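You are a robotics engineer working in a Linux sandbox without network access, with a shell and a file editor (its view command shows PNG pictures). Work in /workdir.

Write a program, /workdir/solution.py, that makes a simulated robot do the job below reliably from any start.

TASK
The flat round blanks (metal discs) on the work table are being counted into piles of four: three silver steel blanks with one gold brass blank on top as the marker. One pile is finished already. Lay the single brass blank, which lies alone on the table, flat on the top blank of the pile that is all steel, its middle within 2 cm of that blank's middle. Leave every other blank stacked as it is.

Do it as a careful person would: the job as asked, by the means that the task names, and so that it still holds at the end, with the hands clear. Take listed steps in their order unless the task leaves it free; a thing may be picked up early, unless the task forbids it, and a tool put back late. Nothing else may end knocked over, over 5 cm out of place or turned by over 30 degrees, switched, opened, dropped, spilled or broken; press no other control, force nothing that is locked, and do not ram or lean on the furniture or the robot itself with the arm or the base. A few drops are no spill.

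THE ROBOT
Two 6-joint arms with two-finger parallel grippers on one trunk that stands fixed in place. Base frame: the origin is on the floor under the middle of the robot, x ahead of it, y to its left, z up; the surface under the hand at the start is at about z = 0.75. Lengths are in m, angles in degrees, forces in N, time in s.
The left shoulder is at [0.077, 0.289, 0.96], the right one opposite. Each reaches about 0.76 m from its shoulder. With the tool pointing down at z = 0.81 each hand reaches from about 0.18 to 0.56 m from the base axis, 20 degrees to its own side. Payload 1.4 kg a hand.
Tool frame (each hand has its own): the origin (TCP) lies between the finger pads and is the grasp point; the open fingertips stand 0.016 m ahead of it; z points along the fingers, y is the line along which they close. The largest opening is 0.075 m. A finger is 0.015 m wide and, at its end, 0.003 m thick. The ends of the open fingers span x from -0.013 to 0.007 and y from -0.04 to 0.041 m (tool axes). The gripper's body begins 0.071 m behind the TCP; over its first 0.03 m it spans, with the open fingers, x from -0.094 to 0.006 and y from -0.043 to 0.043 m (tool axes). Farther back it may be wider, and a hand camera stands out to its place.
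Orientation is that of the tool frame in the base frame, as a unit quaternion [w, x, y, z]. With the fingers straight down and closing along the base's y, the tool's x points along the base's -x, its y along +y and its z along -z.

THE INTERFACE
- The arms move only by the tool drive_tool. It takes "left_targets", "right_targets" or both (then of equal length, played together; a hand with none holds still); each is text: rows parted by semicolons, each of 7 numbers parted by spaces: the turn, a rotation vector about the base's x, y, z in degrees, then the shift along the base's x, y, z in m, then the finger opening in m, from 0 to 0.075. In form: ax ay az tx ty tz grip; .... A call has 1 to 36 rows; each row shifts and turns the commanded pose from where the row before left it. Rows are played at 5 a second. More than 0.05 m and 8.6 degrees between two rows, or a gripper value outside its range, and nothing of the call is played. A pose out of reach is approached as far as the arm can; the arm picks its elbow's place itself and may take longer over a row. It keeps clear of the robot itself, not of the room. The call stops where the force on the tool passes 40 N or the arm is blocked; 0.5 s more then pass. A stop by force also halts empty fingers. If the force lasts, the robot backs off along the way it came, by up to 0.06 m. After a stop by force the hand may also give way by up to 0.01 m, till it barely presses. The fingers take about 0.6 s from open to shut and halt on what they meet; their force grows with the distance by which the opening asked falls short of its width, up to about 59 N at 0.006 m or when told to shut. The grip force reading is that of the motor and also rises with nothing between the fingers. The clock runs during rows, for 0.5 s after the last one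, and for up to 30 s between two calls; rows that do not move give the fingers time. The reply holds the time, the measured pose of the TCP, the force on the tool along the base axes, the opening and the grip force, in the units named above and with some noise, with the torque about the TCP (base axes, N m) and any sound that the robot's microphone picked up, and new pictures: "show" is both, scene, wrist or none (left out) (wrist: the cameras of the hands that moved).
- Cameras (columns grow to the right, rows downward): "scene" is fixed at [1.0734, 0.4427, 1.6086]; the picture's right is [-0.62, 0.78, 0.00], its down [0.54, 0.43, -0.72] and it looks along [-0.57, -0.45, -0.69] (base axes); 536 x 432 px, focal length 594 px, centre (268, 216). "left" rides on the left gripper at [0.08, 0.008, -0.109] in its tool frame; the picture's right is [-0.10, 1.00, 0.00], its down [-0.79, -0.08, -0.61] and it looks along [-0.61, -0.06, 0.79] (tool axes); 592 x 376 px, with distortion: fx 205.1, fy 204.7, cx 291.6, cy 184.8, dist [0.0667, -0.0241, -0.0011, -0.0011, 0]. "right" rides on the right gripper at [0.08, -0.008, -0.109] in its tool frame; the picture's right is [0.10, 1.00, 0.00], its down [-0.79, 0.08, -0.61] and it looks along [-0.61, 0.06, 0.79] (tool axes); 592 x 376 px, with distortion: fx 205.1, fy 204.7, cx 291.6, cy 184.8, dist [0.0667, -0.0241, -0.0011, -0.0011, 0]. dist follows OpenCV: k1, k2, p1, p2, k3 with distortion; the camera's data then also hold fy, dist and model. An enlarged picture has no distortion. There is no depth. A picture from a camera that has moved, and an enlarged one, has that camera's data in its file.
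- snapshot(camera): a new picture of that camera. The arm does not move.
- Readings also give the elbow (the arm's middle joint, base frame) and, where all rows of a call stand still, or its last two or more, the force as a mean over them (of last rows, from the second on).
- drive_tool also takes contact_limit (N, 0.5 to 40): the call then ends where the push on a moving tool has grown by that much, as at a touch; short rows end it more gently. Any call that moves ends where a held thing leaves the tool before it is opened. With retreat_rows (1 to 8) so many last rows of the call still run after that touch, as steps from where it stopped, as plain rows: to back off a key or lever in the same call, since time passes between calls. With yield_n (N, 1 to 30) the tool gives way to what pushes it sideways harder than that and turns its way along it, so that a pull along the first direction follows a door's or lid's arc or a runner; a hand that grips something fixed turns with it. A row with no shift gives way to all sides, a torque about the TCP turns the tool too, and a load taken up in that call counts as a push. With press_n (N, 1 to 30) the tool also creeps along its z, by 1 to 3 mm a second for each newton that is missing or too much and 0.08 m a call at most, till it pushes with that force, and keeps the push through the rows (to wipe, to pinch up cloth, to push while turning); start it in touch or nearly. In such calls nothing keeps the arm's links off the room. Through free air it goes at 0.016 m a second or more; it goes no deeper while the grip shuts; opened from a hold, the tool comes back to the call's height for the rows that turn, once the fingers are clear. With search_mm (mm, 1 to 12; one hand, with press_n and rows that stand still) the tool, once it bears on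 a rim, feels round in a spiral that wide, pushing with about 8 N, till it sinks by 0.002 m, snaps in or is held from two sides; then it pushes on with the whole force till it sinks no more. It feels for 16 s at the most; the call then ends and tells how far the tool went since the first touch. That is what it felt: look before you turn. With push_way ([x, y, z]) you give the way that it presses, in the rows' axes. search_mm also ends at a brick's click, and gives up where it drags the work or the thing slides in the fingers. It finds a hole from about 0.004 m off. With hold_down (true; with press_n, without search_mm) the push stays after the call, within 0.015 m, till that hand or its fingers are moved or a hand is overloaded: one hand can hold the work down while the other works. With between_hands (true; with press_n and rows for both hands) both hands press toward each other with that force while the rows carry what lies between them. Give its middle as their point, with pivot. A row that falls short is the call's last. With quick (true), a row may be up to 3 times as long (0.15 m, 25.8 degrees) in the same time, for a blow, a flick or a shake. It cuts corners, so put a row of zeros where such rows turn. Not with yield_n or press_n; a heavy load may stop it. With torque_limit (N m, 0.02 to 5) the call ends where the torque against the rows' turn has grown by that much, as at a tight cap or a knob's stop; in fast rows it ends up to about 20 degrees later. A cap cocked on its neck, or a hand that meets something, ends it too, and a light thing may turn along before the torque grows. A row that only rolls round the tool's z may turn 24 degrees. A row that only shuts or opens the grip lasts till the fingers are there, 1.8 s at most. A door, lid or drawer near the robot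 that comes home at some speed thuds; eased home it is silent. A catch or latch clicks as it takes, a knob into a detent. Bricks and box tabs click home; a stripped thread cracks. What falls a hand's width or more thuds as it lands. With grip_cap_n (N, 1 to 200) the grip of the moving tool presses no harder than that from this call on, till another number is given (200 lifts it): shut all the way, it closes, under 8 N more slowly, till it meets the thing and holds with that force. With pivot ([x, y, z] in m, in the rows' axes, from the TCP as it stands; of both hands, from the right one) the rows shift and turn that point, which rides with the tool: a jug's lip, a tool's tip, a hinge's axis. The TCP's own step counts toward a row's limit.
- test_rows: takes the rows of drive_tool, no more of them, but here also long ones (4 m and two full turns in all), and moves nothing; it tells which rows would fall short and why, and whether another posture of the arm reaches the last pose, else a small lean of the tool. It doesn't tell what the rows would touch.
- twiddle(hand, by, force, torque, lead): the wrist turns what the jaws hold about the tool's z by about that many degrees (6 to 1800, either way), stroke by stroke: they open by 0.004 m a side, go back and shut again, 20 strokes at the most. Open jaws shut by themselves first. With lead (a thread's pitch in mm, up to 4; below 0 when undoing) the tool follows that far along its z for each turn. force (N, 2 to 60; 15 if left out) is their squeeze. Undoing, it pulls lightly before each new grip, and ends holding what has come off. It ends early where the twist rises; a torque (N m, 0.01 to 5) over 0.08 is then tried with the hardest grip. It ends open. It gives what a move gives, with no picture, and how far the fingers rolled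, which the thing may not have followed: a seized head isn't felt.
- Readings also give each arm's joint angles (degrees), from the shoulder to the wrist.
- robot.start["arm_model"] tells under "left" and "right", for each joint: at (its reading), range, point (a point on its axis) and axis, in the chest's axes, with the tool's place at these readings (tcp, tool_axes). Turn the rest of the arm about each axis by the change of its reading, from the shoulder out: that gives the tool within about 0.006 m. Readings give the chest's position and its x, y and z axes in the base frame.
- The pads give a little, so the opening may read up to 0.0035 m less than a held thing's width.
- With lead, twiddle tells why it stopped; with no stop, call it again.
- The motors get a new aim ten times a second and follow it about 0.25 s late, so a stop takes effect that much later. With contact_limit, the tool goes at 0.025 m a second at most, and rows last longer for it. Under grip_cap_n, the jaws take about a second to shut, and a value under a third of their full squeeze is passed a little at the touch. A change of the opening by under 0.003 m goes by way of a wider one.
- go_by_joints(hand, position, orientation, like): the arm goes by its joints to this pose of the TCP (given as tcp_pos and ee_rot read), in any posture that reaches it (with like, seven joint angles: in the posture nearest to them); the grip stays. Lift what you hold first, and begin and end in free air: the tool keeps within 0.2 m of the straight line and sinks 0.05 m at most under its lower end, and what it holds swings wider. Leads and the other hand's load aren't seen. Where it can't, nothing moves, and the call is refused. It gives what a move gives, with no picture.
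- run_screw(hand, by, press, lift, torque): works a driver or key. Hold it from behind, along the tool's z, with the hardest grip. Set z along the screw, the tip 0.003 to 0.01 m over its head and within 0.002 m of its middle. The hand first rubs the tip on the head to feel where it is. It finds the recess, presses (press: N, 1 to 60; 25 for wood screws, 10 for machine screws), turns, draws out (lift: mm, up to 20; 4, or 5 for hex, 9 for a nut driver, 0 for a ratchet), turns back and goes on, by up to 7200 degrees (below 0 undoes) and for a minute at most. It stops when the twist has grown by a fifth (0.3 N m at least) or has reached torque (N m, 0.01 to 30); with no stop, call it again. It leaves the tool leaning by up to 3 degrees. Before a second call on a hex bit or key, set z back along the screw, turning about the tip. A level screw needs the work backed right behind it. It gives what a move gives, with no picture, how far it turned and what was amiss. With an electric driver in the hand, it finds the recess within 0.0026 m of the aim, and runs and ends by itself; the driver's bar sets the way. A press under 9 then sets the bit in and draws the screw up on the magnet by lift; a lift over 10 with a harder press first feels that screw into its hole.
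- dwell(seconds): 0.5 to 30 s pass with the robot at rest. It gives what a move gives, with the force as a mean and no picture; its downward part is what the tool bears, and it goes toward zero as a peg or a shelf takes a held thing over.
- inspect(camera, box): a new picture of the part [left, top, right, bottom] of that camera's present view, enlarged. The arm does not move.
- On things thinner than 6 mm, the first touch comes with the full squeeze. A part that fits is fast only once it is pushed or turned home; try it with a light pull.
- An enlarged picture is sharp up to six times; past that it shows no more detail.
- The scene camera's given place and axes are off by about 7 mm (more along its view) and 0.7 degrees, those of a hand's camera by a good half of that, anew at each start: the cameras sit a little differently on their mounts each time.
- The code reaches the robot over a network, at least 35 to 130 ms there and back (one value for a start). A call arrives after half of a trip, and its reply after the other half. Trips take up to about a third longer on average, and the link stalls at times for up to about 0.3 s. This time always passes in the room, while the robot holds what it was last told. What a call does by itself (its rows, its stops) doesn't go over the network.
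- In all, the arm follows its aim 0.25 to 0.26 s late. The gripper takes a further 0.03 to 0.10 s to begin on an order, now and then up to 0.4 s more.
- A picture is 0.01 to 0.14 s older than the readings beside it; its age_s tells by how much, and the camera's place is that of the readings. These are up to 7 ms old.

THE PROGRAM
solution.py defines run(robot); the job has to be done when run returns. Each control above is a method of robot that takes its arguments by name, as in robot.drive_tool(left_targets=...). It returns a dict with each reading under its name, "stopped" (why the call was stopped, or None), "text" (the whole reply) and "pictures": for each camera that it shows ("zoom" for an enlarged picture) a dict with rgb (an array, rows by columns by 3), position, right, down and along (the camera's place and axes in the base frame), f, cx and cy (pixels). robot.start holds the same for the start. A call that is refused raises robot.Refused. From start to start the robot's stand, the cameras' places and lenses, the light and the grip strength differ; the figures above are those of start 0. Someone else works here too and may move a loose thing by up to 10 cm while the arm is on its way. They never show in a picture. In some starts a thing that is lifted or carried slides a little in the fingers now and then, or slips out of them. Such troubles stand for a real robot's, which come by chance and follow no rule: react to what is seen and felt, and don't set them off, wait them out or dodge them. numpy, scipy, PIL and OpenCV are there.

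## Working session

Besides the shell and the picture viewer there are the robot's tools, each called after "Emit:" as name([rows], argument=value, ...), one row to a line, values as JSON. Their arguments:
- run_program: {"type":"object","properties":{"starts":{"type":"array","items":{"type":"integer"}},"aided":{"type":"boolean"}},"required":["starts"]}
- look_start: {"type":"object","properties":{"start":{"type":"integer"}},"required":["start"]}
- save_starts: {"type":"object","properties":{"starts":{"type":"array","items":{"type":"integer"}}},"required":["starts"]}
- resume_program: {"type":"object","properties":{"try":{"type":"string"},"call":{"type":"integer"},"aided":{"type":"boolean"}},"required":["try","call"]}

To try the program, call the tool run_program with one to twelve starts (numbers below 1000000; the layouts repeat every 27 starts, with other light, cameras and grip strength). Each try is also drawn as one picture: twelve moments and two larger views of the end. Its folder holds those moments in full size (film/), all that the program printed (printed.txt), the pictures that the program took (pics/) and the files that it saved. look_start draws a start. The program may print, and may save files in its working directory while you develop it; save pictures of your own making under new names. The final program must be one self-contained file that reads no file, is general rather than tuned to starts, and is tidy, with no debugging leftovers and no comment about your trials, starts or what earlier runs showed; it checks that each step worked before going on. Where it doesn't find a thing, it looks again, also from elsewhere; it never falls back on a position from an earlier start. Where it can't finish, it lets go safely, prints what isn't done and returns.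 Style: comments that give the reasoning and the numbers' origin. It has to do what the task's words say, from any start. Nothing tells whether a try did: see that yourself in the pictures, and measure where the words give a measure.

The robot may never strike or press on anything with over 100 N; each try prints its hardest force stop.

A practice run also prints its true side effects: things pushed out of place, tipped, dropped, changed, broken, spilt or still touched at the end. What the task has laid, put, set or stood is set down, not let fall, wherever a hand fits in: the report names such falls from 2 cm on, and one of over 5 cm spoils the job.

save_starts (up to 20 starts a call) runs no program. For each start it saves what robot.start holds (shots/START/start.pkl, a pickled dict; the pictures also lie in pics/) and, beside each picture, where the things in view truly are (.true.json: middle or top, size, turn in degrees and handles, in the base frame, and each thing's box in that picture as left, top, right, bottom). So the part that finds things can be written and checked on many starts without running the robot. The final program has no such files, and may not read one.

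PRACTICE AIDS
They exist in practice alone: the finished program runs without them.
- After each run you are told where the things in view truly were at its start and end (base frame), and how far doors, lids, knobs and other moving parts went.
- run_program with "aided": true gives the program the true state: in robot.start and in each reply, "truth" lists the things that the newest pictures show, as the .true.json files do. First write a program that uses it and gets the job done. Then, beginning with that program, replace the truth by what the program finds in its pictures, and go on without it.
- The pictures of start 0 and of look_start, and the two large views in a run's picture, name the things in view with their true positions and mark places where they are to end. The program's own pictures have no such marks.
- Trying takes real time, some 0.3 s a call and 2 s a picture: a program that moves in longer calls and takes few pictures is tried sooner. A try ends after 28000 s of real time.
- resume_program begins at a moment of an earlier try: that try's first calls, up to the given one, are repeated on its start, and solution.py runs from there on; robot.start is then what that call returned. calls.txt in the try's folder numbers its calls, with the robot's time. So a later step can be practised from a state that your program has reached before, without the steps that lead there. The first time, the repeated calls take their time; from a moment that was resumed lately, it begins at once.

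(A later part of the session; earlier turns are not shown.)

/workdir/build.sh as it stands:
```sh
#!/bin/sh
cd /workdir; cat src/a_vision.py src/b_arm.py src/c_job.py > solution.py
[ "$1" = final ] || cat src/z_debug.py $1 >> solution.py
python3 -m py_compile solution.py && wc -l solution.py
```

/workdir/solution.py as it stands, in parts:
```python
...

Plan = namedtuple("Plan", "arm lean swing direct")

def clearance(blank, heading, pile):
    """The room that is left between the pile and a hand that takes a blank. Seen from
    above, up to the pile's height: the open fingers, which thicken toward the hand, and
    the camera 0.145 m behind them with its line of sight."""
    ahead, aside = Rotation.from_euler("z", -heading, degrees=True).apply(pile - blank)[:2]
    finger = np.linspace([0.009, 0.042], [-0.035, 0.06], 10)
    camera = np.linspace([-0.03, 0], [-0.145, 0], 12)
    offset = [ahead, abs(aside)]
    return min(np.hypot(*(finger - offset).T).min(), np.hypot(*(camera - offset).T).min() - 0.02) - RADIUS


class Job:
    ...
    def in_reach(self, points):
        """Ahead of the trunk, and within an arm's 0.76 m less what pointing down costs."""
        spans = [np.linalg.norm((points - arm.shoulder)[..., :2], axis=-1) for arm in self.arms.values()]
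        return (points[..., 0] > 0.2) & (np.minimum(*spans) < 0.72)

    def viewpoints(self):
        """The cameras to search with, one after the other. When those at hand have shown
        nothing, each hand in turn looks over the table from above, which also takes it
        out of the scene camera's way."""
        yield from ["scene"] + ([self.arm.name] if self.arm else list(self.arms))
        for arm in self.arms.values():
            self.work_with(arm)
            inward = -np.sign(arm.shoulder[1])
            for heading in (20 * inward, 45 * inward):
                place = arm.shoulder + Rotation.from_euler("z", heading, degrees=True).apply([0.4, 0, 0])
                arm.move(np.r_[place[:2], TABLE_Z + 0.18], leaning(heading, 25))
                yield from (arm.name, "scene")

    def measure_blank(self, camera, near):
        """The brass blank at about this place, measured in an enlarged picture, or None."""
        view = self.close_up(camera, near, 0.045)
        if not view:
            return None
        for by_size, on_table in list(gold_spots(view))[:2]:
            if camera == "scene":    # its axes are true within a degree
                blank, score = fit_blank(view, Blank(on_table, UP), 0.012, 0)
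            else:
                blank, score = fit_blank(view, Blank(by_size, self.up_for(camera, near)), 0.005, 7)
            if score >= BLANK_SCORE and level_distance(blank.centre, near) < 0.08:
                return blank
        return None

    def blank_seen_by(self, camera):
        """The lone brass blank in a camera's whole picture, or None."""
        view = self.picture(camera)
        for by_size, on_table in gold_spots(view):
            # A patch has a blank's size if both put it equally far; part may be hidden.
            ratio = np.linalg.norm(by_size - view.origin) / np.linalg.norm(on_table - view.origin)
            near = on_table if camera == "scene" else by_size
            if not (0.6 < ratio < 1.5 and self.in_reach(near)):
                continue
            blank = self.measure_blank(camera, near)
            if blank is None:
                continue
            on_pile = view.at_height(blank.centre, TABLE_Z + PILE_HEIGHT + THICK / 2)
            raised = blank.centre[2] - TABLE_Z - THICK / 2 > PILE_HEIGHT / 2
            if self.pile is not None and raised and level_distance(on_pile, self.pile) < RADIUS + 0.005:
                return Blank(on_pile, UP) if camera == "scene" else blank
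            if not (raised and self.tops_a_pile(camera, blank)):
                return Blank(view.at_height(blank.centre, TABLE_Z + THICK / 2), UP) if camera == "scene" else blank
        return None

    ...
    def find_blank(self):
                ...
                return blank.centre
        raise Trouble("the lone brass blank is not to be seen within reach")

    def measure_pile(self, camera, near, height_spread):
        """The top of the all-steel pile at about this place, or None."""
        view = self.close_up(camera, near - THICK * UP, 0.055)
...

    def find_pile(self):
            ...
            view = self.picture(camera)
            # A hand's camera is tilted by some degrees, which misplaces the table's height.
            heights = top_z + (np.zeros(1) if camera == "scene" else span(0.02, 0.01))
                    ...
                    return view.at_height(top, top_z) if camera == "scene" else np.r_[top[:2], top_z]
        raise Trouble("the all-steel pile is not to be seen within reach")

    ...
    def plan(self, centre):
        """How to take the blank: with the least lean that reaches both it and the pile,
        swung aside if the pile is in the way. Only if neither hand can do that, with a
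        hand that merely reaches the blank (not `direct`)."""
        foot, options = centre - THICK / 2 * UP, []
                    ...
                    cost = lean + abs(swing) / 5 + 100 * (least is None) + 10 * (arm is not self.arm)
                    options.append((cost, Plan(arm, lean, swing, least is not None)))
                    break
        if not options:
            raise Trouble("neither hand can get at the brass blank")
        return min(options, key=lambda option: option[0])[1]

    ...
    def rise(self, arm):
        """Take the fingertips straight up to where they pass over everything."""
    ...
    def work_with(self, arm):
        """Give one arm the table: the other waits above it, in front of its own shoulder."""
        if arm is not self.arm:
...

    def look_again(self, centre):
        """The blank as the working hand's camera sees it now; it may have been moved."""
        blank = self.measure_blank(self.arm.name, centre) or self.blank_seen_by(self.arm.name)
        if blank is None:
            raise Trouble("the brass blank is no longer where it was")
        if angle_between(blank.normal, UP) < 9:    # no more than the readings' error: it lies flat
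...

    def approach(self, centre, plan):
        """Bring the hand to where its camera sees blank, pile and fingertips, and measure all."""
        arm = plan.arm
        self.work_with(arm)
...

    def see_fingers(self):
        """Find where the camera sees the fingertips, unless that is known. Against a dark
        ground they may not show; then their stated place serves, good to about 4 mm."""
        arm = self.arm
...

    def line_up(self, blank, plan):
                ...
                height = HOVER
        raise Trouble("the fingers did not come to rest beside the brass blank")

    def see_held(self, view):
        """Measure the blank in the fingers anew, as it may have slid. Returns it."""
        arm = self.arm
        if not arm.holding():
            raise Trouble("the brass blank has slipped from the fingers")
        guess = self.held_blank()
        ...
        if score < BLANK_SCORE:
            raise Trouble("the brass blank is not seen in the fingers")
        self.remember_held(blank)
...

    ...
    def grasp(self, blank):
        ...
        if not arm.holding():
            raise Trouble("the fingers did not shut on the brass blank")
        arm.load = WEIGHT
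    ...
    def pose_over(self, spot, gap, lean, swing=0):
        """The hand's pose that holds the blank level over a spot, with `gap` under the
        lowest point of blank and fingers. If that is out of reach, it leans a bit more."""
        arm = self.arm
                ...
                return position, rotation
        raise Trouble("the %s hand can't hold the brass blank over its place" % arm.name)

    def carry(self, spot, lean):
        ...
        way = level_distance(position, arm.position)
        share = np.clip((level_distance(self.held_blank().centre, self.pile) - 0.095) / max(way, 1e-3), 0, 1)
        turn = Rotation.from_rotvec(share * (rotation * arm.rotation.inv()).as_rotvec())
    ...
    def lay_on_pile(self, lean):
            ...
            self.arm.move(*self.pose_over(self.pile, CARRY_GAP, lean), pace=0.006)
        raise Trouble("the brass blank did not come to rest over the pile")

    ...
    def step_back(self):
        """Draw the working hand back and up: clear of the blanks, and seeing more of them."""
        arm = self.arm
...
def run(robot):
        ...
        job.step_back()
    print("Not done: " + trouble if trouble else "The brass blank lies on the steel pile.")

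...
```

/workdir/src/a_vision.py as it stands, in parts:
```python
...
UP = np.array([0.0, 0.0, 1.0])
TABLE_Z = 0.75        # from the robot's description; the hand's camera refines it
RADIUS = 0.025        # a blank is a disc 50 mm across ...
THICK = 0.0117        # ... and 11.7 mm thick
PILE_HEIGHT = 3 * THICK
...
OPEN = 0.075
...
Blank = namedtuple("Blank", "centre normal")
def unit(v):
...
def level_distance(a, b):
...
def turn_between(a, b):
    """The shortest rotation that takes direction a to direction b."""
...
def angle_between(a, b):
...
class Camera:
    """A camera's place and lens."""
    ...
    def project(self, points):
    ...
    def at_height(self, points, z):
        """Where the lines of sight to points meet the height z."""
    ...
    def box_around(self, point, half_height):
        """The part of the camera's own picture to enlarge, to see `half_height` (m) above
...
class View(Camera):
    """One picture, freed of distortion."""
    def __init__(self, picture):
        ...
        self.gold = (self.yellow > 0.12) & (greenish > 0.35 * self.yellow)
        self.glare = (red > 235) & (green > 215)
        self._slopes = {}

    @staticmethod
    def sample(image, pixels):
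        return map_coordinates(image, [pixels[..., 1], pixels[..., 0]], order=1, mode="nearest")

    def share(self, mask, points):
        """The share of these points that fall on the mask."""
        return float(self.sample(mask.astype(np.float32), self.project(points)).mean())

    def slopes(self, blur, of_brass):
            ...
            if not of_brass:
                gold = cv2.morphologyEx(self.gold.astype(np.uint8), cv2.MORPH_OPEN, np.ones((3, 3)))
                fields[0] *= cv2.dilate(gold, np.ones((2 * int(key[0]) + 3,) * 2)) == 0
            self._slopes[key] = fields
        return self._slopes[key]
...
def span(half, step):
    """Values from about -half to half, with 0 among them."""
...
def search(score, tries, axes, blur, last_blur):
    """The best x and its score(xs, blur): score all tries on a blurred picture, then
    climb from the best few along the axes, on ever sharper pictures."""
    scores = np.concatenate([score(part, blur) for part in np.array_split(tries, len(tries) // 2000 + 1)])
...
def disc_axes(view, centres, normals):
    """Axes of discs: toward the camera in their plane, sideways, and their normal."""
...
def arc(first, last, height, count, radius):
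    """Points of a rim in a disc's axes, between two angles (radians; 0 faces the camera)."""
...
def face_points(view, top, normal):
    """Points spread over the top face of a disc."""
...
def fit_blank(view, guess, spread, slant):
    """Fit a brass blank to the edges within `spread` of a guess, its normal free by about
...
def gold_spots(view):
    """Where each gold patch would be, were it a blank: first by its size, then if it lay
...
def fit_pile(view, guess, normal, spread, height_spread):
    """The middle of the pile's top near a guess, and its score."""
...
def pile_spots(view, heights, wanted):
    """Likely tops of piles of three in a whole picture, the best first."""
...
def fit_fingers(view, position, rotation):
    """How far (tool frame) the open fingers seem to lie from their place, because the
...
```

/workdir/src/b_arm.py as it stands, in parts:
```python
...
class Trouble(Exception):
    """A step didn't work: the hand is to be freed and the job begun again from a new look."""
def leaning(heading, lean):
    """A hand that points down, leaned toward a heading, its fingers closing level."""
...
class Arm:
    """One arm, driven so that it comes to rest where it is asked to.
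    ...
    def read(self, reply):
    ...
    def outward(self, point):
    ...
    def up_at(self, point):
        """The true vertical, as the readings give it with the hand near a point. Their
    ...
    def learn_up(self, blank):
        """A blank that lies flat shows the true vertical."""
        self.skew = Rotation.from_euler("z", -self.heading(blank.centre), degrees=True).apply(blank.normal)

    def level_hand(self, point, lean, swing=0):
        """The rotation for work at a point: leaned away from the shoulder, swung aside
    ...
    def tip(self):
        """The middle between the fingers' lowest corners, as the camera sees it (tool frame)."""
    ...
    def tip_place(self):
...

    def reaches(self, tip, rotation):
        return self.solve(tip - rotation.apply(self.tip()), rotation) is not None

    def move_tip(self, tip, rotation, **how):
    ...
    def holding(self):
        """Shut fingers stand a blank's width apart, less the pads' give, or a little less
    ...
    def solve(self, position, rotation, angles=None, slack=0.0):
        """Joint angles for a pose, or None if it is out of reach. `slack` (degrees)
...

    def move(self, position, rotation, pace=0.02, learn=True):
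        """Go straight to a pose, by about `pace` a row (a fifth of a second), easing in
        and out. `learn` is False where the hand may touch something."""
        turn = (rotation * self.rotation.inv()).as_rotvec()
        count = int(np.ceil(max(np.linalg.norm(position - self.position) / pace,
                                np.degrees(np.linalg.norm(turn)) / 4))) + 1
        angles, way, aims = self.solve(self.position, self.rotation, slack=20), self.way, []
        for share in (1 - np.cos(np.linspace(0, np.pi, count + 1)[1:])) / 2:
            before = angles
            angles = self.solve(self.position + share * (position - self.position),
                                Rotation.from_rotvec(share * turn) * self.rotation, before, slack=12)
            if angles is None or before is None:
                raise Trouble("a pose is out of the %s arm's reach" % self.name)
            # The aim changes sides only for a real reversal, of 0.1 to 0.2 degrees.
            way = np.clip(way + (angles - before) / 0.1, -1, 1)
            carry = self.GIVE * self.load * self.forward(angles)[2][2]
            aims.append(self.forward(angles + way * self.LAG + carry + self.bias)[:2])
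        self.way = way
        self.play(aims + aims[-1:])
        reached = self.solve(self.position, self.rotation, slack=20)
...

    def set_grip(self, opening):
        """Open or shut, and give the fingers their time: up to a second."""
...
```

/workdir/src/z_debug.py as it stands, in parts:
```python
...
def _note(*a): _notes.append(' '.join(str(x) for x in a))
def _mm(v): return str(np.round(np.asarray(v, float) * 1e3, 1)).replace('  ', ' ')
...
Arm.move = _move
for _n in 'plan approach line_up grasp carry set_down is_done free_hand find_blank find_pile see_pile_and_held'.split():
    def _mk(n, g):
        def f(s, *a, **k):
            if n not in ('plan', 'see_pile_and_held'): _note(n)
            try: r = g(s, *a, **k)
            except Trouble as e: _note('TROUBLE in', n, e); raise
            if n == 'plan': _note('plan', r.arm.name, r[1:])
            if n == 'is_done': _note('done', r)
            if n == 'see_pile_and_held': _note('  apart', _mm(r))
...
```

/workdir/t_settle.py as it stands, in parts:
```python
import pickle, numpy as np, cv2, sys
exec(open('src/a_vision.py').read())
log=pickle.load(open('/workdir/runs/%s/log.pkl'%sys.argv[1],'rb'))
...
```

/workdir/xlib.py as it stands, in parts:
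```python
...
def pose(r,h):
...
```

```bash
cd /workdir && cp -r src src_006 && python3 - <<'EOF'
import re
p='src/a_vision.py'; s=open(p).read()
s=s.replace('''        self.glare = (red > 235) & (green > 215)
        self._slopes = {}
''','''        self.glare = (red > 235) & (green > 215)
        self.brass = cv2.morphologyEx(self.gold.astype(np.uint8), cv2.MORPH_OPEN, np.ones((3, 3)))
        self._slopes = {}

    def mark_brass(self, blank):
        """Take only this blank for brass from now on. Steel close to it mirrors its gold."""
        rims = np.vstack([arc(0, 2 * np.pi, z, 33, RADIUS) for z in (-THICK / 2, THICK / 2)])
        pixels = self.project(blank.centre + rims @ disc_axes(self, *blank))
        self.brass = cv2.fillConvexPoly(np.zeros_like(self.brass), cv2.convexHull(np.int32(pixels.round())), 1)
        self._slopes = {}
''')
s=s.replace('''                gold = cv2.morphologyEx(self.gold.astype(np.uint8), cv2.MORPH_OPEN, np.ones((3, 3)))
                fields[0] *= cv2.dilate(gold, np.ones((2 * int(key[0]) + 3,) * 2)) == 0
''','''                fields[0] *= cv2.dilate(self.brass, np.ones((2 * int(key[0]) + 3,) * 2)) == 0
''')
open(p,'w').write(s)

p='src/b_arm.py'; s=open(p).read()
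old=s[s.index('    def move(self, position'):s.index('            # The aim changes sides')]
new='''    def move(self, position, rotation, pace=0.02, learn=True):
        """Go straight to a pose, by about `pace` a row (a fifth of a second), easing in
        and out. `learn` is False where the hand may touch something."""
        turn = (rotation * self.rotation.inv()).as_rotvec()
        angles, way, aims = self.solve(self.position, self.rotation, slack=20), self.way, []
        last = self.solve(position, rotation, slack=12)
        if angles is None or last is None:
            raise Trouble("a pose is out of the %s arm's reach" % self.name)
        # The links trail the motors unseen, and settle late, if a joint makes much over
        # 2.5 degrees a row.
        count = int(np.ceil(max(np.linalg.norm(position - self.position) / pace,
                                np.abs(last - angles).max() / 2.5))) + 1
        for share in (1 - np.cos(np.linspace(0, np.pi, count + 1)[1:])) / 2:
            before = angles
            angles = self.solve(self.position + share * (position - self.position),
                                Rotation.from_rotvec(share * turn) * self.rotation, before, slack=12)
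            if angles is None:
                raise Trouble("the way to a pose is out of the %s arm's reach" % self.name)
'''
s=s.replace(old,new)
s=s.replace('''        """A blank that lies flat shows the true vertical."""
        self.skew = Rotation.from_euler("z", -self.heading(blank.centre), degrees=True).apply(blank.normal)
''','''        """A blank that lies flat shows the true vertical, each time within a degree or two."""
        seen = Rotation.from_euler("z", -self.heading(blank.centre), degrees=True).apply(blank.normal)
        self.skew = seen if self.skew is UP else unit(self.skew + seen)
''')
open(p,'w').write(s)
EOF
cat > src/c_job.py <<'EOF'


# --------------------------------------------------------------------------- the job

# Least scores of a match in an enlarged picture. The things themselves get 0.3 to 0.7,
# clutter and half matches about 0.1 to 0.2.
BLANK_SCORE, PILE_SCORE, FINGER_SCORE = 0.28, 0.22, 0.25
WEIGHT = 1.9          # N: a blank's volume of brass, at 8.5 g a cubic centimetre
# The hand's camera hangs under a leaning hand: at 46 degrees it is still 2 cm above the
# fingertips, at 52 about 5 mm. Under 30 the lean gains nothing that is needed.
LEAST_LEAN, GRASP_LEAN, MOST_LEAN = 30, 46, 52
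HOVER = 0.02          # fingertips over a blank's foot while they line up: 8 mm over its top
LIFT = 0.022          # the height of carrying: the camera then passes over the pile
CARRY_GAP = 0.008     # over the pile's top; no more, so that a blank never has far to fall
NEAR = 0.095          # between the middles of held blank and pile: a finger clears it by 25 mm
# Empty fingertips pass over a finished pile, though the readings are 15 mm off.
SAFE_Z = TABLE_Z + 4 * THICK + 0.035
GOOD_ENOUGH = 0.013   # of the 2 cm allowed, the rest being kept for the error in seeing
ATTEMPTS = 10

# How a hand takes the blank. It is `direct` if that hand also reaches the pile.
Plan = namedtuple("Plan", "arm lean swing direct")


def clearance(blank, heading, pile):
    """The room that is left between the pile and a hand that takes a blank. Seen from
    above, up to the pile's height: the open fingers, which thicken toward the hand, and
    the camera 0.145 m behind them with its line of sight."""
    ahead, aside = Rotation.from_euler("z", -heading, degrees=True).apply(pile - blank)[:2]
    finger = np.linspace([0.009, 0.042], [-0.035, 0.06], 10)
    camera = np.linspace([-0.03, 0], [-0.145, 0], 12)
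    offset = [ahead, abs(aside)]
    return min(np.hypot(*(finger - offset).T).min(), np.hypot(*(camera - offset).T).min() - 0.02) - RADIUS


class Job:
    def __init__(self, robot):
        self.robot = robot
        self.arms = {name: Arm(robot, name) for name in ("left", "right")}
        self.arm = None            # the arm at work
        self.plan = None
        self.pile = None           # the middle of the steel pile's top
        self.pile_missed = False   # it wasn't where the hand's camera last looked for it
        self.first_seen = None     # the blank's middle when it was first found
        self.taken_from = None     # the middle of its foot where it was last picked up
        self.held = None           # the blank in the fingers, in the tool frame

    # ---- finding

    def picture(self, camera):
        return View(self.robot.snapshot(camera=camera)["pictures"][camera])

    def close_up(self, camera, point, half_height):
        """An enlarged picture around a point, or None if that is out of the camera's view."""
        lens = Camera(self.robot.start["pictures"]["scene"]) if camera == "scene" else self.arms[camera].camera()
        box = lens.box_around(point, half_height)
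        return box and View(self.robot.inspect(camera=camera, box=box)["pictures"]["zoom"])

    def hand_view(self, point, half_height):
        view = self.close_up(self.arm.name, point, half_height)
        if not view:
            raise Trouble("the work is out of the %s hand's view" % self.arm.name)
        return view

    def up_for(self, camera, point):
        return UP if camera == "scene" else self.arms[camera].up_at(point)

    def in_reach(self, points):
        """Ahead of the trunk, and within an arm's 0.76 m less what pointing down costs."""
        spans = [np.linalg.norm((points - arm.shoulder)[..., :2], axis=-1) for arm in self.arms.values()]
        return (points[..., 0] > 0.2) & (np.minimum(*spans) < 0.72)

    def is_on_pile(self, centre):
        return level_distance(centre, self.pile) < RADIUS + 0.005 and centre[2] > self.pile[2] - THICK

    def viewpoints(self):
        """The cameras to search with, one after the other. When those at hand have shown
        nothing, each hand in turn looks over the table from above, which also takes it
        out of the scene camera's way."""
        yield from ["scene"] + ([self.arm.name] if self.arm else list(self.arms))
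        for arm in self.arms.values():
            self.work_with(arm)
            inward = -np.sign(arm.shoulder[1])
            for heading in (20 * inward, 45 * inward):
                place = arm.shoulder + Rotation.from_euler("z", heading, degrees=True).apply([0.4, 0, 0])
                arm.move(np.r_[place[:2], TABLE_Z + 0.18], leaning(heading, 25))
                yield from (arm.name, "scene")

    def measure_blank(self, camera, near):
        """The brass blank at about this place, measured in an enlarged picture, or None."""
        view = self.close_up(camera, near, 0.045)
        if not view:
            return None
        for by_size, on_table in list(gold_spots(view))[:2]:
            if camera == "scene":    # its axes are true within a degree
                blank, score = fit_blank(view, Blank(on_table, UP), 0.012, 0)
            else:
                blank, score = fit_blank(view, Blank(by_size, self.up_for(camera, near)), 0.005, 7)
            if score >= BLANK_SCORE and level_distance(blank.centre, near) < 0.08:
                return blank
        return None

    def blank_seen_by(self, camera):
        """The lone brass blank in a camera's whole picture, or None."""
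        view = self.picture(camera)
        for by_size, on_table in gold_spots(view):
            # A patch has a blank's size if both put it equally far; part may be hidden.
            ratio = np.linalg.norm(by_size - view.origin) / np.linalg.norm(on_table - view.origin)
            near = on_table if camera == "scene" else by_size
            if not (0.6 < ratio < 1.5 and self.in_reach(near)):
                continue
            blank = self.measure_blank(camera, near)
            if blank is None:
                continue
            on_pile = view.at_height(blank.centre, TABLE_Z + PILE_HEIGHT + THICK / 2)
            raised = blank.centre[2] - TABLE_Z - THICK / 2 > PILE_HEIGHT / 2
            if self.pile is not None and raised and level_distance(on_pile, self.pile) < 2 * RADIUS:
                return Blank(on_pile, UP) if camera == "scene" else blank
            if not (raised and self.pile_under(camera, blank) is not None):    # else a finished pile
                return Blank(view.at_height(blank.centre, TABLE_Z + THICK / 2), UP) if camera == "scene" else blank
        return None

    def pile_under(self, camera, blank):
        """The top of the pile of three on which a brass blank lies, or None."""
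        up = self.up_for(camera, blank.centre)
        foot = blank.centre - THICK / 2 * up
        view = self.close_up(camera, foot - THICK * up, 0.06)
        if not view:
            return None
        view.mark_brass(blank)
        top, score = fit_pile(view, foot, up, RADIUS, 0.0025)
        return top if score >= 0.8 * PILE_SCORE else None    # its top face is hidden

    def find_blank(self):
        for camera in self.viewpoints():
            blank = self.blank_seen_by(camera)
            if blank:
                return blank.centre
        raise Trouble("the lone brass blank is not to be seen within reach")

    def measure_pile(self, camera, near, height_spread):
        """The top of the all-steel pile at about this place, or None."""
        view = self.close_up(camera, near - THICK * UP, 0.055)
        if not view:
            return None
        up = self.up_for(camera, near)
        top, score = fit_pile(view, near, up, 0.02, height_spread)
        # Gold on its top or on the flank of its top blank would make it another thing.
        flank = top + arc(-1, 1, -THICK / 2, 20, RADIUS) @ disc_axes(view, top, up)
        gold = max(view.share(view.gold, face_points(view, top, up)), view.share(view.gold, flank))
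        return top if score >= PILE_SCORE and gold < 0.3 else None

    def find_pile(self):
        top_z = TABLE_Z + PILE_HEIGHT
        for camera in self.viewpoints():
            view = self.picture(camera)
            # A hand's camera is tilted by some degrees, which misplaces the table's height.
            heights = top_z + (np.zeros(1) if camera == "scene" else span(0.02, 0.01))
            for spot in pile_spots(view, heights, self.in_reach):
                top = self.measure_pile(camera, spot, 0.02)
                if top is not None:
                    return view.at_height(top, top_z) if camera == "scene" else np.r_[top[:2], top_z]
        raise Trouble("the all-steel pile is not to be seen within reach")

    # ---- planning

    def plan_for(self, centre):
        """How to take the blank: with the least lean that reaches both it and the pile,
        swung aside if the pile is in the way. Only if neither hand can do that, with a
        hand that merely reaches the blank."""
        options = []
        for arm in self.arms.values():
            # 6 mm in hand for the errors of seeing the pile from afar
            beyond = self.pile + 0.006 * arm.outward(self.pile) + CARRY_GAP * UP
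            needed = arm.least_lean(beyond, range(LEAST_LEAN, MOST_LEAN + 1))
            # What is over GRASP_LEAN is added at the pile; it lowers the rim by under 3 mm.
            leans = range(min(needed or LEAST_LEAN, GRASP_LEAN), GRASP_LEAN + 1)
            for swing in sorted(range(-80, 81, 10), key=abs):
                if self.is_on_pile(centre) or clearance(centre, arm.heading(centre) + swing, self.pile) > 0.008:
                    lean = arm.least_lean(centre + (HOVER - THICK / 2) * UP, leans, swing)
                    if lean:
                        # Much lean and swing are awkward, and changing hands takes time.
                        cost = max(lean, needed or 150) + abs(swing) / 5 + 10 * (arm is not self.arm)
                        options.append((cost, needed, Plan(arm, lean, swing, bool(needed))))
                        break
        if not options:
            raise Trouble("neither hand can get at the brass blank")
        return min(options, key=lambda option: option[0])[-1]

    def work_with(self, arm):
        """Give one arm the table: the other waits above it, in front of its own shoulder."""
        if arm is not self.arm:
            for other in self.arms.values():
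                if other is not arm:
                    other.rise(SAFE_Z)
                    other.move(np.r_[other.shoulder[:2] + [0.21, 0], TABLE_Z + 0.25], leaning(0, 0), pace=0.03)
            self.arm = arm
        arm.rise(SAFE_Z)

    # ---- taking the blank

    def look_again(self, centre):
        """The blank as the working hand's camera sees it now; it may have been moved."""
        blank = self.measure_blank(self.arm.name, centre) or self.blank_seen_by(self.arm.name)
        if blank is None:
            raise Trouble("the brass blank is no longer where it was")
        if angle_between(blank.normal, UP) < 9:    # no more than the readings' error: it lies flat
            self.arm.learn_up(blank)
        return blank

    def see_fingers(self):
        """Find where the camera sees the fingertips, unless that is known. Against a dark
        ground they may not show; then their stated place serves, good to about 4 mm."""
        arm = self.arm
        if arm.finger_shift is None:
            shift, score = fit_fingers(self.hand_view(arm.position, 0.042), arm.position, arm.rotation)
            if score >= FINGER_SCORE:
                arm.finger_shift = shift

    def approach(self, centre):
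        """Bring the hand to where its camera sees blank, pile and fingertips, and measure
        them all. Returns the blank."""
        arm = self.plan.arm
        self.work_with(arm)
        rotation = arm.level_hand(centre, self.plan.lean, self.plan.swing)
        behind = centre - 0.04 * unit(rotation.apply(UP) * [1, 1, 0])
        arm.move_tip(np.r_[behind[:2], SAFE_Z], rotation)
        blank = self.look_again(centre)
        self.see_fingers()
        if blank.centre[2] > TABLE_Z + THICK / 2 + PILE_HEIGHT / 3 and level_distance(blank.centre, self.pile) < 2 * RADIUS:
            top = self.pile_under(arm.name, blank)
            if top is not None:
                self.pile = top
                return blank
        # The blank is close, so the table's height is taken from it. The pile is farther,
        # so the camera's tilt, now known, is taken out of its place.
        self.pile[2] = blank.centre[2] - THICK / 2 + PILE_HEIGHT
        to_read = turn_between(UP, arm.up_at(blank.centre))
        top = self.measure_pile(arm.name, blank.centre + to_read.apply(self.pile - blank.centre), 0.008)
        if top is not None:
            self.pile[:2] = (blank.centre + to_read.inv().apply(top - blank.centre))[:2]
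        return blank

    def line_up(self, blank):
        """Bring the open fingers straight down beside the blank, looking again after each
        move. Returns the blank, and False if it has been moved so far that the plan is void."""
        arm, plan = self.arm, self.plan
        arm.move_tip(np.r_[blank.centre[:2], SAFE_Z], arm.level_hand(blank.centre, plan.lean, plan.swing))
        # Fingertips 1 mm over the table; on the pile 3 mm, so as not to catch the steel.
        grasp = 0.003 if self.is_on_pile(blank.centre) else 0.001
        height = HOVER
        for moves in range(12):
            arm.move_tip(blank.centre + (height - THICK / 2) * arm.up_at(blank.centre),
                         arm.level_hand(blank.centre, plan.lean, plan.swing), pace=0.008, learn=height == HOVER)
            before, blank = blank, self.look_again(blank.centre)
            if level_distance(before.centre, blank.centre) > 0.015:
                return blank, False
            self.see_fingers()
            up, closing = arm.up_at(blank.centre), arm.rotation.apply([0, 1, 0])
            miss = arm.tip_place() - blank.centre - (height - THICK / 2) * up
            along, across, above = np.abs([np.cross(closing, up), closing, up] @ miss)
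            # The pads are 15 mm wide and have 12 mm to spare on each side. A roll of 0.04
            # puts one fingertip 2 mm higher on the blank than the other.
            ease = 1 + moves / 12
            good = along < 0.003 * ease and across < 0.004 * ease and abs(closing @ up) < 0.04 * ease
            if height == HOVER:
                height = grasp if good else HOVER
            elif good and above < 0.002 * ease:
                return blank, True
            elif along > 0.008 or across > 0.008:
                height = HOVER
        raise Trouble("the fingers did not come to rest beside the brass blank")

    def grasp(self, blank):
        arm = self.arm
        self.taken_from = blank.centre - THICK / 2 * blank.normal
        self.remember_held(blank)
        self.held.centre[1] = arm.tip()[1]    # shutting draws it to the middle
        arm.set_grip(0.0)
        if not arm.holding():
            raise Trouble("the fingers did not shut on the brass blank")
        arm.load = WEIGHT
        arm.shift((CARRY_GAP if self.is_on_pile(blank.centre) else LIFT) * UP, pace=0.007)

    def take_blank(self, centre):
        """Pick the blank up, following it if it is moved meanwhile. Returns False, with
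        the hand empty, if it lies well on the pile already."""
        for _ in range(5):
            self.plan = self.plan_for(centre)
            blank = self.approach(centre)
            if self.lies_well(blank, self.pile):
                return False
            self.plan = self.plan_for(blank.centre)
            if self.plan.arm is self.arm:
                blank, ready = self.line_up(blank)
                if ready:
                    self.grasp(blank)
                    return True
            centre = blank.centre
        raise Trouble("the hand did not catch up with the brass blank")

    # ---- carrying it

    def remember_held(self, blank):
        to_tool = self.arm.rotation.inv()
        self.held = Blank(to_tool.apply(blank.centre - self.arm.position), to_tool.apply(blank.normal))

    def held_blank(self):
        arm = self.arm
        return Blank(arm.position + arm.rotation.apply(self.held.centre), arm.rotation.apply(self.held.normal))

    def see_held(self):
        """Measure the blank in the fingers anew, as it may have slid. Returns it."""
        if not self.arm.holding():
            raise Trouble("the brass blank has slipped from the fingers")
        guess = self.held_blank()
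        view = self.hand_view(guess.centre, 0.04)
        blank, score = fit_blank(view, guess, 0.004, 4)
        if score < 1.3 * BLANK_SCORE:    # not clearly where it was: search wider
            blank, score = max((blank, score), fit_blank(view, guess, 0.012, 15), key=lambda fit: fit[1])
        if score < BLANK_SCORE:
            raise Trouble("the brass blank is not seen in the fingers")
        self.remember_held(blank)
        return blank

    def see_pile_and_held(self):
        """Measure held blank and pile from one pose. Returns how far apart their middles are."""
        blank, up = self.see_held(), self.arm.up_at(self.pile)
        view = self.hand_view(self.pile - THICK * UP, 0.06)
        view.mark_brass(blank)
        top, score = fit_pile(view, self.pile, up, 0.025, 0.008)
        if score < PILE_SCORE:
            self.pile_missed = True
            raise Trouble("the pile is not seen where it was")
        self.pile = top
        return np.linalg.norm(np.cross(blank.centre - top, up))

    def pose_over(self, spot, gap, swing=0):
        """The hand's pose that holds the blank level over a spot, with `gap` under the
        lowest point of blank and fingers. If that is out of reach, it leans a bit more."""
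        arm = self.arm
        up = arm.up_at(spot)
        hand = arm.level_hand(spot, self.plan.lean, swing)
        level = turn_between(hand.apply(self.held.normal), up) * hand
        level_lean = angle_between(level.apply(UP), -up)
        for lean in [*np.arange(level_lean, MOST_LEAN), MOST_LEAN]:
            rotation = level * Rotation.from_euler("y", level_lean - lean, degrees=True)
            slant = np.radians(angle_between(rotation.apply(self.held.normal), up))
            lowest = max(THICK / 2 * np.cos(slant) + RADIUS * np.sin(slant),
                         rotation.apply(self.held.centre - arm.tip()) @ up)
            position = spot + (gap + lowest) * up - rotation.apply(self.held.centre)
            if arm.solve(position, rotation) is not None:
                return position, rotation
        raise Trouble("the %s hand can't hold the brass blank over its place" % arm.name)

    def bring_near_pile(self):
        """Carry the blank low, straight toward the pile, to where it has to climb."""
        arm = self.arm
        distance = level_distance(self.see_held().centre, self.pile)
        if distance > NEAR + 0.01:
            share = 1 - NEAR / distance
            position, rotation = self.pose_over(self.pile, CARRY_GAP)
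            turn = Rotation.from_rotvec(share * (rotation * arm.rotation.inv()).as_rotvec())
            arm.move(arm.position + share * (position - arm.position) * [1, 1, 0], turn * arm.rotation, pace=0.01)

    def carry(self, spot, swing=0):
        """Climb till the blank passes over the pile, then go level to over a spot."""
        arm = self.arm
        position, rotation = self.pose_over(np.r_[spot[:2], self.pile[2]], CARRY_GAP, swing)
        if position[2] - arm.position[2] > 0.003:
            arm.shift((position[2] - arm.position[2]) * UP, pace=0.008)
        arm.move(position, rotation, pace=0.012)

    def lower(self):
        """Lower a held blank till it is borne. The force reading is mostly friction, so the
        touch is told by the height: the soft arm stays behind its aim. A step of 3 mm
        presses with a newton or two."""
        arm = self.arm
        arm.load = 0.0
        for _ in range(20):
            if not arm.holding():
                return
            height = arm.position[2]
            arm.shift(-0.003 * UP, pace=0.003, learn=False)
            if height - arm.position[2] < 0.0015:
                return

    def let_go(self):
        self.arm.load, self.held = 0.0, None
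        if self.arm.grip != OPEN:
            self.arm.set_grip(OPEN)
        self.arm.rise(SAFE_Z)

    def set_down(self, spot, swing=0):
        self.arm.move(*self.pose_over(spot, 0.002, swing), pace=0.004)
        self.lower()
        self.let_go()

    def lay_on_pile(self):
        self.bring_near_pile()
        self.see_pile_and_held()
        self.carry(self.pile)
        for moves in range(6):
            # Setting down mends the rest, but a short move is good only to some 4 mm.
            if self.see_pile_and_held() < 0.005 + 0.001 * moves:
                self.set_down(self.pile)
                return
            self.arm.move(*self.pose_over(self.pile, CARRY_GAP), pace=0.006)
        raise Trouble("the brass blank did not come to rest over the pile")

    def pass_to_other_hand(self):
        """Lay the blank well clear of the pile, toward where it first lay: between two
        things on a table there is table."""
        self.see_held()
        spot = self.pile + 0.14 * unit((self.first_seen - self.pile) * [1, 1, 0]) - PILE_HEIGHT * UP
        self.carry(spot)
        self.set_down(spot)

    # ---- checking and ending

    def lies_well(self, blank, top):
        """Whether a blank lies flat on the middle of a pile's top."""
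        up, offset = self.arm.up_at(top), blank.centre - top
        return (np.linalg.norm(np.cross(offset, up)) < GOOD_ENOUGH
                and abs(offset @ up - THICK / 2) < 0.004 and angle_between(blank.normal, up) < 10)

    def check_pile(self):
        """Draw the hand back and see that the blank lies well, on three steel ones."""
        arm = self.arm
        arm.shift(-0.035 * arm.outward(self.pile), pace=0.01)
        blank = self.measure_blank(arm.name, self.pile + THICK / 2 * UP)
        top = self.pile_under(arm.name, blank) if blank else None
        if top is None or not self.lies_well(blank, top):
            raise Trouble("the brass blank is not seen lying flat on the pile's middle")

    def put_back(self):
        """Take a blank that is still in the fingers back to where it came from."""
        if self.arm.holding():
            if level_distance(self.held_blank().centre, self.taken_from) > 0.02:
                self.carry(self.taken_from, self.plan.swing)
            self.set_down(self.taken_from, self.plan.swing)

    def step_back(self):
        """Draw the working hand back and up: clear of the blanks, and seeing more of them."""
        arm = self.arm
        arm.rise(SAFE_Z)
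        reach = level_distance(arm.position, arm.shoulder)
        if reach > 0.5:
            back = arm.position - min(reach - 0.48, 0.1) * arm.outward(arm.position)
            arm.move(np.r_[back[:2], TABLE_Z + 0.13], arm.level_hand(back, LEAST_LEAN))

    def clear_hand(self):
        """Leave the hand empty and clear, whatever went before. If the blank can't be put
        back, it is set down where it is."""
        for step in (self.put_back, self.lower, self.let_go, self.step_back) if self.arm else ():
            try:
                step()
            except (Trouble, self.robot.Refused) as error:
                print("While clearing the hand:", error)

    def attempt(self):
        """Do the job from a new look. Raises Trouble unless it is seen to be done."""
        centre = self.find_blank()
        if self.first_seen is None:
            self.first_seen = centre
        if self.pile is None or (self.pile_missed and not self.is_on_pile(centre)):
            self.pile, self.pile_missed = self.find_pile(), False
        if not self.take_blank(centre):
            return
        if not self.plan.direct:
            self.pass_to_other_hand()
            raise Trouble("the hand that got at the brass blank does not reach the pile")
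        self.lay_on_pile()
        self.check_pile()


def run(robot):
    job = Job(robot)
    for _ in range(ATTEMPTS):
        try:
            job.attempt()
            trouble = None
        except (Trouble, robot.Refused) as error:
            trouble = str(error)
            print("Trouble:", trouble)
        job.clear_hand()
        if trouble is None:
            print("The brass blank lies on the steel pile.")
            return
    print("Not done: the brass blank is not known to lie on the steel pile;", trouble)
EOF
python3 - <<'EOF'
p='/workdir/src/b_arm.py'; s=open(p).read()
s=s.replace('''    def reaches(self, tip, rotation):
        return self.solve(tip - rotation.apply(self.tip()), rotation) is not None
''','''    def least_lean(self, tip, leans, swing=0):
        """The first of these leans with which the fingertips reach a place, or None."""
        for lean in leans:
            rotation = self.level_hand(tip, lean, swing)
            if self.solve(tip - rotation.apply(self.tip()), rotation) is not None:
                return lean
        return None
''')
s=s.replace('''    def set_grip(self, opening):''','''    def rise(self, height):
        """Take the fingertips straight up to a height, unless they are there or higher."""
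        lack = height - self.tip_place()[2]
        if lack > 0.003:
            self.shift(lack * UP, pace=0.01)

    def set_grip(self, opening):''')
open(p,'w').write(s)
p='/workdir/src/c_job.py'; s=open(p).read()
s=s.replace("options.append((cost, needed, Plan(","options.append((cost, Plan(").replace("key=lambda option: option[0])[-1]","key=lambda option: option[0])[1]")
open(p,'w').write(s)
p='/workdir/src/z_debug.py'; s=open(p).read()
s=s.replace("'plan approach line_up grasp carry set_down is_done free_hand find_blank find_pile see_pile_and_held'","'plan_for approach line_up grasp bring_near_pile carry set_down check_pile clear_hand pass_to_other_hand find_blank find_pile see_pile_and_held see_held lies_well'")
s=s.replace("if n not in ('plan', 'see_pile_and_held')","if n not in ('plan_for', 'see_pile_and_held', 'see_held', 'lies_well')")
s=s.replace("if n == 'plan':","if n == 'plan_for':")
s=s.replace("if n == 'is_done': _note('done', r)","if n == 'lies_well' and s.is_on_pile(a[0].centre): _note('lies_well', r, _mm(a[0].centre - a[1]))\n            if n == 'see_held': _note('  held', _mm(s.held.centre - s.arm.tip()), 'lean %.1f roll %.1f' % (np.degrees(np.arctan2(s.held.normal[0], -s.held.normal[2])), np.degrees(s.held.normal[1])))")
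open(p,'w').write(s)
EOF
cat > t_map.py <<'EOF'
import pickle, numpy as np, sys, time
from multiprocessing import Pool
for f in ('a_vision','b_arm','c_job'): exec(open('src/%s.py'%f).read())
class R: start=pickle.load(open('shots/0/start.pkl','rb'))
job=Job(R); job.arm=job.arms['left']
def cell(a):
    pile,x,y=a; job.pile=np.r_[pile,TABLE_Z+PILE_HEIGHT]
    if np.hypot(x-pile[0],y-pile[1])<0.05: return ' O '
    try: p=job.plan_for(np.array([x,y,TABLE_Z+THICK/2]))
    except Trouble: return ' # '
    c=p.arm.name[0]; return (c.upper() if p.direct else c)+'%-2d'%(p.swing//10)
with Pool(8) as P:
  for nm,b,pile in (('A',(.516,-.092),(.651,.014)),('B',(.516,-.021),(.651,.085)),('C',(.481,-.057),(.615,.049))):
    print(nm,'rows: x from pile +0.09 down; cols: y from +0.105 to -0.21')
    ys=pile[1]+np.arange(0.105,-0.211,-0.015)
    for dx in np.arange(0.09,-0.24,-0.015):
        x=pile[0]+dx
        row=P.map(cell,[(pile,x,y) for y in ys])
        print('%4d'%round(dx*1e3),''.join(r if (np.hypot(x-b[0],y-b[1])<0.105 or np.hypot(x-pile[0],y-pile[1])<0.11) else ' . ' for r,y in zip(row,ys)))
EOF
nproc; time python3 t_map.py
```

```text
2
A rows: x from pile +0.09 down; cols: y from +0.105 to -0.21
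  90  .  .  .  #  #  #  #  #  #  #  #  #  .  .  .  .  .  .  .  .  .  . 
  75  .  .  #  #  #  #  #  #  #  #  #  #  #  .  .  .  .  .  .  .  .  . 
  60  .  #  #  #  #  #  #  #  #  #  #  #  #  #  .  .  .  .  .  .  .  . 
  45  . L0 L-1 #  #  #  O  O  O  #  #  #  # R0  .  .  .  .  .  .  .  . 
  30 L0 L0 L-1 #  #  O  O  O  O  O  #  # R1 R0 R0  .  .  .  .  .  .  . 
  15 L0 L0 L-1 #  O  O  O  O  O  O  O  # R1 R0 R0  .  .  .  .  .  .  . 
   0 L0 L0 L-1L-3 O  O  O  O  O  O  O R3 R0 R0 R0  .  .  .  .  .  .  . 
 -15 L0 L0 L0 L-1 O  O  O  O  O  O  O R1 R0 R0 R0  .  .  .  .  .  .  . 
 -30 L0 L0 L0 L0 L0  O  O  O  O  O R0 R0 L2 R0 R0  .  .  .  .  .  .  . 
 -45  . L0 L0 L0 L0 L0  O  O  O L3 L3 L2 L0 L0 L0 R0 R0 R0  .  .  .  . 
 -60  . L0 L0 L0 L0 L0 L0 L0 L0 L1 L0 L0 L0 L0 L0 L0 R0 R0 R0  .  .  . 
 -75  .  . L0 L0 L0 L0 L0 L0 L0 L0 L0 L0 L0 L0 L0 L0 L0 L0 R0 R0  .  . 
 -90  .  .  . L0 L0 L0 L0 L0 L0 L0 L0 L0 L0 L0 L0 L0 L0 L0 L0 R0 R0  . 
-105  .  .  .  .  . L0 L0 L0 L0 L0 L0 L0 L0 L0 L0 L0 L0 L0 L0 L0 R0  . 
-120  .  .  .  .  .  .  .  . L0 L0 L0 L0 L0 L0 L0 L0 L0 L0 L0 L0 L0  . 
-135  .  .  .  .  .  .  .  . L0 L0 L0 L0 L0 L0 L0 L0 L0 L0 L0 L0 L0 L0 
-150  .  .  .  .  .  .  .  . L0 L0 L0 L0 L0 L0 L0 L0 L0 L0 L0 L0 L0  . 
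-165  .  .  .  .  .  .  .  . L0 L0 L0 L0 L0 L0 L0 L0 L0 L0 L0 L0 L0  . 
-180  .  .  .  .  .  .  .  . L0 L0 L0 L0 L0 L0 L0 L0 L0 L0 L0 L0 L0  . 
-195  .  .  .  .  .  .  .  .  . L0 L0 L0 L0 L0 L0 L0 L0 L0 L0 L0  .  . 
-210  .  .  .  .  .  .  .  .  .  . L0 L0 L0 L0 L0 L0 L0 L0 L0  .  .  . 
-225  .  .  .  .  .  .  .  .  .  .  . L0 L0 L0 L0 L0 L0 L0  .  .  .  . 
B rows: x from pile +0.09 down; cols: y from +0.105 to -0.21
  90  .  .  .  #  #  #  #  #  #  #  #  #  .  .  .  .  .  .  .  .  .  . 
  75  .  .  #  #  #  #  #  #  #  #  #  #  #  .  .  .  .  .  .  .  .  . 
  60  . L0 L-2 #  #  #  #  #  #  #  #  #  #  #  .  .  .  .  .  .  .  . 
  45  . L0 L-2 #  #  #  O  O  O  #  #  #  #  #  .  .  .  .  .  .  .  . 
  30 L0 L0 L-2 #  #  O  O  O  O  O  #  #  #  #  #  .  .  .  .  .  .  . 
  15 L0 L0 L-2 #  O  O  O  O  O  O  O  #  # r0 r0  .  .  .  .  .  .  . 
   0 L0 L0 L-1L-3 O  O  O  O  O  O  O  # r0 L2 L0  .  .  .  .  .  .  . 
 -15 L0 L0 L0 L-2 O  O  O  O  O  O  O r0 L3 L1 L0  .  .  .  .  .  .  . 
 -30 L0 L0 L0 L0 L0  O  O  O  O  O L5 L4 L1 L0 L0  .  .  .  .  .  .  . 
 -45  . L0 L0 L0 L0 L0  O  O  O L2 L3 L1 L0 L0 L0 L0 L0 L0  .  .  .  . 
 -60  . L0 L0 L0 L0 L0 L0 L0 L0 L0 L0 L0 L0 L0 L0 L0 L0 L0 L0  .  .  . 
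 -75  .  . L0 L0 L0 L0 L0 L0 L0 L0 L0 L0 L0 L0 L0 L0 L0 L0 L0 L0  .  . 
 -90  .  .  . L0 L0 L0 L0 L0 L0 L0 L0 L0 L0 L0 L0 L0 L0 L0 L0 L0 L0  . 
-105  .  .  .  .  . L0 L0 L0 L0 L0 L0 L0 L0 L0 L0 L0 L0 L0 L0 L0 L0  . 
-120  .  .  .  .  .  .  .  . L0 L0 L0 L0 L0 L0 L0 L0 L0 L0 L0 L0 L0  . 
-135  .  .  .  .  .  .  .  . L0 L0 L0 L0 L0 L0 L0 L0 L0 L0 L0 L0 L0 L0 
-150  .  .  .  .  .  .  .  . L0 L0 L0 L0 L0 L0 L0 L0 L0 L0 L0 L0 L0  . 
-165  .  .  .  .  .  .  .  . L0 L0 L0 L0 L0 L0 L0 L0 L0 L0 L0 L0 L0  . 
-180  .  .  .  .  .  .  .  . L0 L0 L0 L0 L0 L0 L0 L0 L0 L0 L0 L0 L0  . 
-195  .  .  .  .  .  .  .  .  . L0 L0 L0 L0 L0 L0 L0 L0 L0 L0 L0  .  . 
-210  .  .  .  .  .  .  .  .  .  . L0 L0 L0 L0 L0 L0 L0 L0 L0  .  .  . 
-225  .  .  .  .  .  .  .  .  .  .  . L0 L0 L0 L0 L0 L0 L0  .  .  .  . 
C rows: x from pile +0.09 down; cols: y from +0.105 to -0.21
  90  .  .  . L0  #  #  #  #  #  #  #  #  .  .  .  .  .  .  .  .  .  . 
  75  .  . L0 L1 L1  #  #  #  #  #  #  #  #  .  .  .  .  .  .  .  .  . 
  60  . L0 L-1L-3 #  #  #  #  #  #  #  # R0 R0  .  .  .  .  .  .  .  . 
  45  . L0 L-1L-4 #  #  O  O  O  #  #  # R0 R0  .  .  .  .  .  .  .  . 
  30 L0 L0 L-1L-5 #  O  O  O  O  O  #  # R0 R0 R0  .  .  .  .  .  .  . 
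  15 L0 L0 L-1L-4 O  O  O  O  O  O  O R3 R0 L-1L0  .  .  .  .  .  .  . 
   0 L0 L0 L-1L-3 O  O  O  O  O  O  O R2 R0 L-2L0  .  .  .  .  .  .  . 
 -15 L0 L0 L0 L-1 O  O  O  O  O  O  O R1 L4 L2 L0  .  .  .  .  .  .  . 
 -30 L0 L0 L0 L0 L0  O  O  O  O  O L5 L5 L2 L0 L0 L0  .  .  .  .  .  . 
 -45  . L0 L0 L0 L0 L0  O  O  O L3 L3 L2 L0 L0 L0 L0 L0 L0  .  .  .  . 
 -60  . L0 L0 L0 L0 L0 L0 L0 L0 L1 L0 L0 L0 L0 L0 L0 L0 L0 L0 L0  .  . 
 -75  .  . L0 L0 L0 L0 L0 L0 L0 L0 L0 L0 L0 L0 L0 L0 L0 L0 L0 L0  .  . 
 -90  .  .  . L0 L0 L0 L0 L0 L0 L0 L0 L0 L0 L0 L0 L0 L0 L0 L0 L0 L0  . 
-105  .  .  .  .  . L0 L0 L0 L0 L0 L0 L0 L0 L0 L0 L0 L0 L0 L0 L0 L0  . 
-120  .  .  .  .  .  .  .  . L0 L0 L0 L0 L0 L0 L0 L0 L0 L0 L0 L0 L0 L0 
-135  .  .  .  .  .  .  .  . L0 L0 L0 L0 L0 L0 L0 L0 L0 L0 L0 L0 L0 L0 
-150  .  .  .  .  .  .  .  . L0 L0 L0 L0 L0 L0 L0 L0 L0 L0 L0 L0 L0  . 
-165  .  .  .  .  .  .  .  . L0 L0 L0 L0 L0 L0 L0 L0 L0 L0 L0 L0 L0  . 
-180  .  .  .  .  .  .  .  . L0 L0 L0 L0 L0 L0 L0 L0 L0 L0 L0 L0 L0  . 
-195  .  .  .  .  .  .  .  .  . L0 L0 L0 L0 L0 L0 L0 L0 L0 L0 L0  .  . 
-210  .  .  .  .  .  .  .  .  .  . L0 L0 L0 L0 L0 L0 L0 L0 L0  .  .  . 
-225  .  .  .  .  .  .  .  .  .  .  . L0 L0 L0 L0 L0 L0 L0  .  .  .  . 
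real	7m41.294s
user	14m59.202s
sys	0m0.367s
```

```bash
cd /workdir && python3 - <<'EOF'
p='/workdir/src/c_job.py'; s=open(p).read()
old=s[s.index("        if blank.centre[2] > TABLE_Z + THICK / 2 + PILE_HEIGHT / 3 and"):s.index("    def line_up(self")]
new='''        top = self.pile_under(arm.name, blank) if self.is_on_pile(blank.centre) else None
        if top is not None:
            self.pile = top
        elif blank.centre[2] < TABLE_Z + THICK / 2 + 0.027:    # the readings' error at its worst
            self.see_pile_beside(blank)
        else:
            raise Trouble("the brass blank lies neither on the table nor on the pile")
        return blank

    def see_pile_beside(self, blank):
        """Place the pile by a blank on the table. The blank is close, so the table's height
        is taken from it. The pile is farther, so the camera's tilt is taken out of its place."""
        self.pile[2] = blank.centre[2] - THICK / 2 + PILE_HEIGHT
        to_read = turn_between(UP, self.arm.up_at(blank.centre))
        top = self.measure_pile(self.arm.name, blank.centre + to_read.apply(self.pile - blank.centre), 0.008)
        if top is not None:    # else it is measured when the blank is brought near
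            self.pile[:2] = (blank.centre + to_read.inv().apply(top - blank.centre))[:2]

'''
s=s.replace(old,new)
s=s.replace("return level_distance(centre, self.pile) < RADIUS + 0.005 and centre[2] > self.pile[2] - THICK","return level_distance(centre, self.pile) < 2 * RADIUS and centre[2] > self.pile[2] - THICK")
s=s.replace("LIFT) * UP, pace=0.007)\n","LIFT) * UP, pace=0.007)\n        self.see_held()\n")
s=s.replace("level_distance(self.see_held().centre, self.pile)","level_distance(self.held_blank().centre, self.pile)")
s=s.replace('''        self.see_held()
        spot = self.pile + 0.14''','''        spot = self.pile + 0.14''')
open(p,'w').write(s)
EOF
./build.sh; python3 -m pyflakes solution.py 2>/dev/null | head
```

```text
1113 solution.py
```

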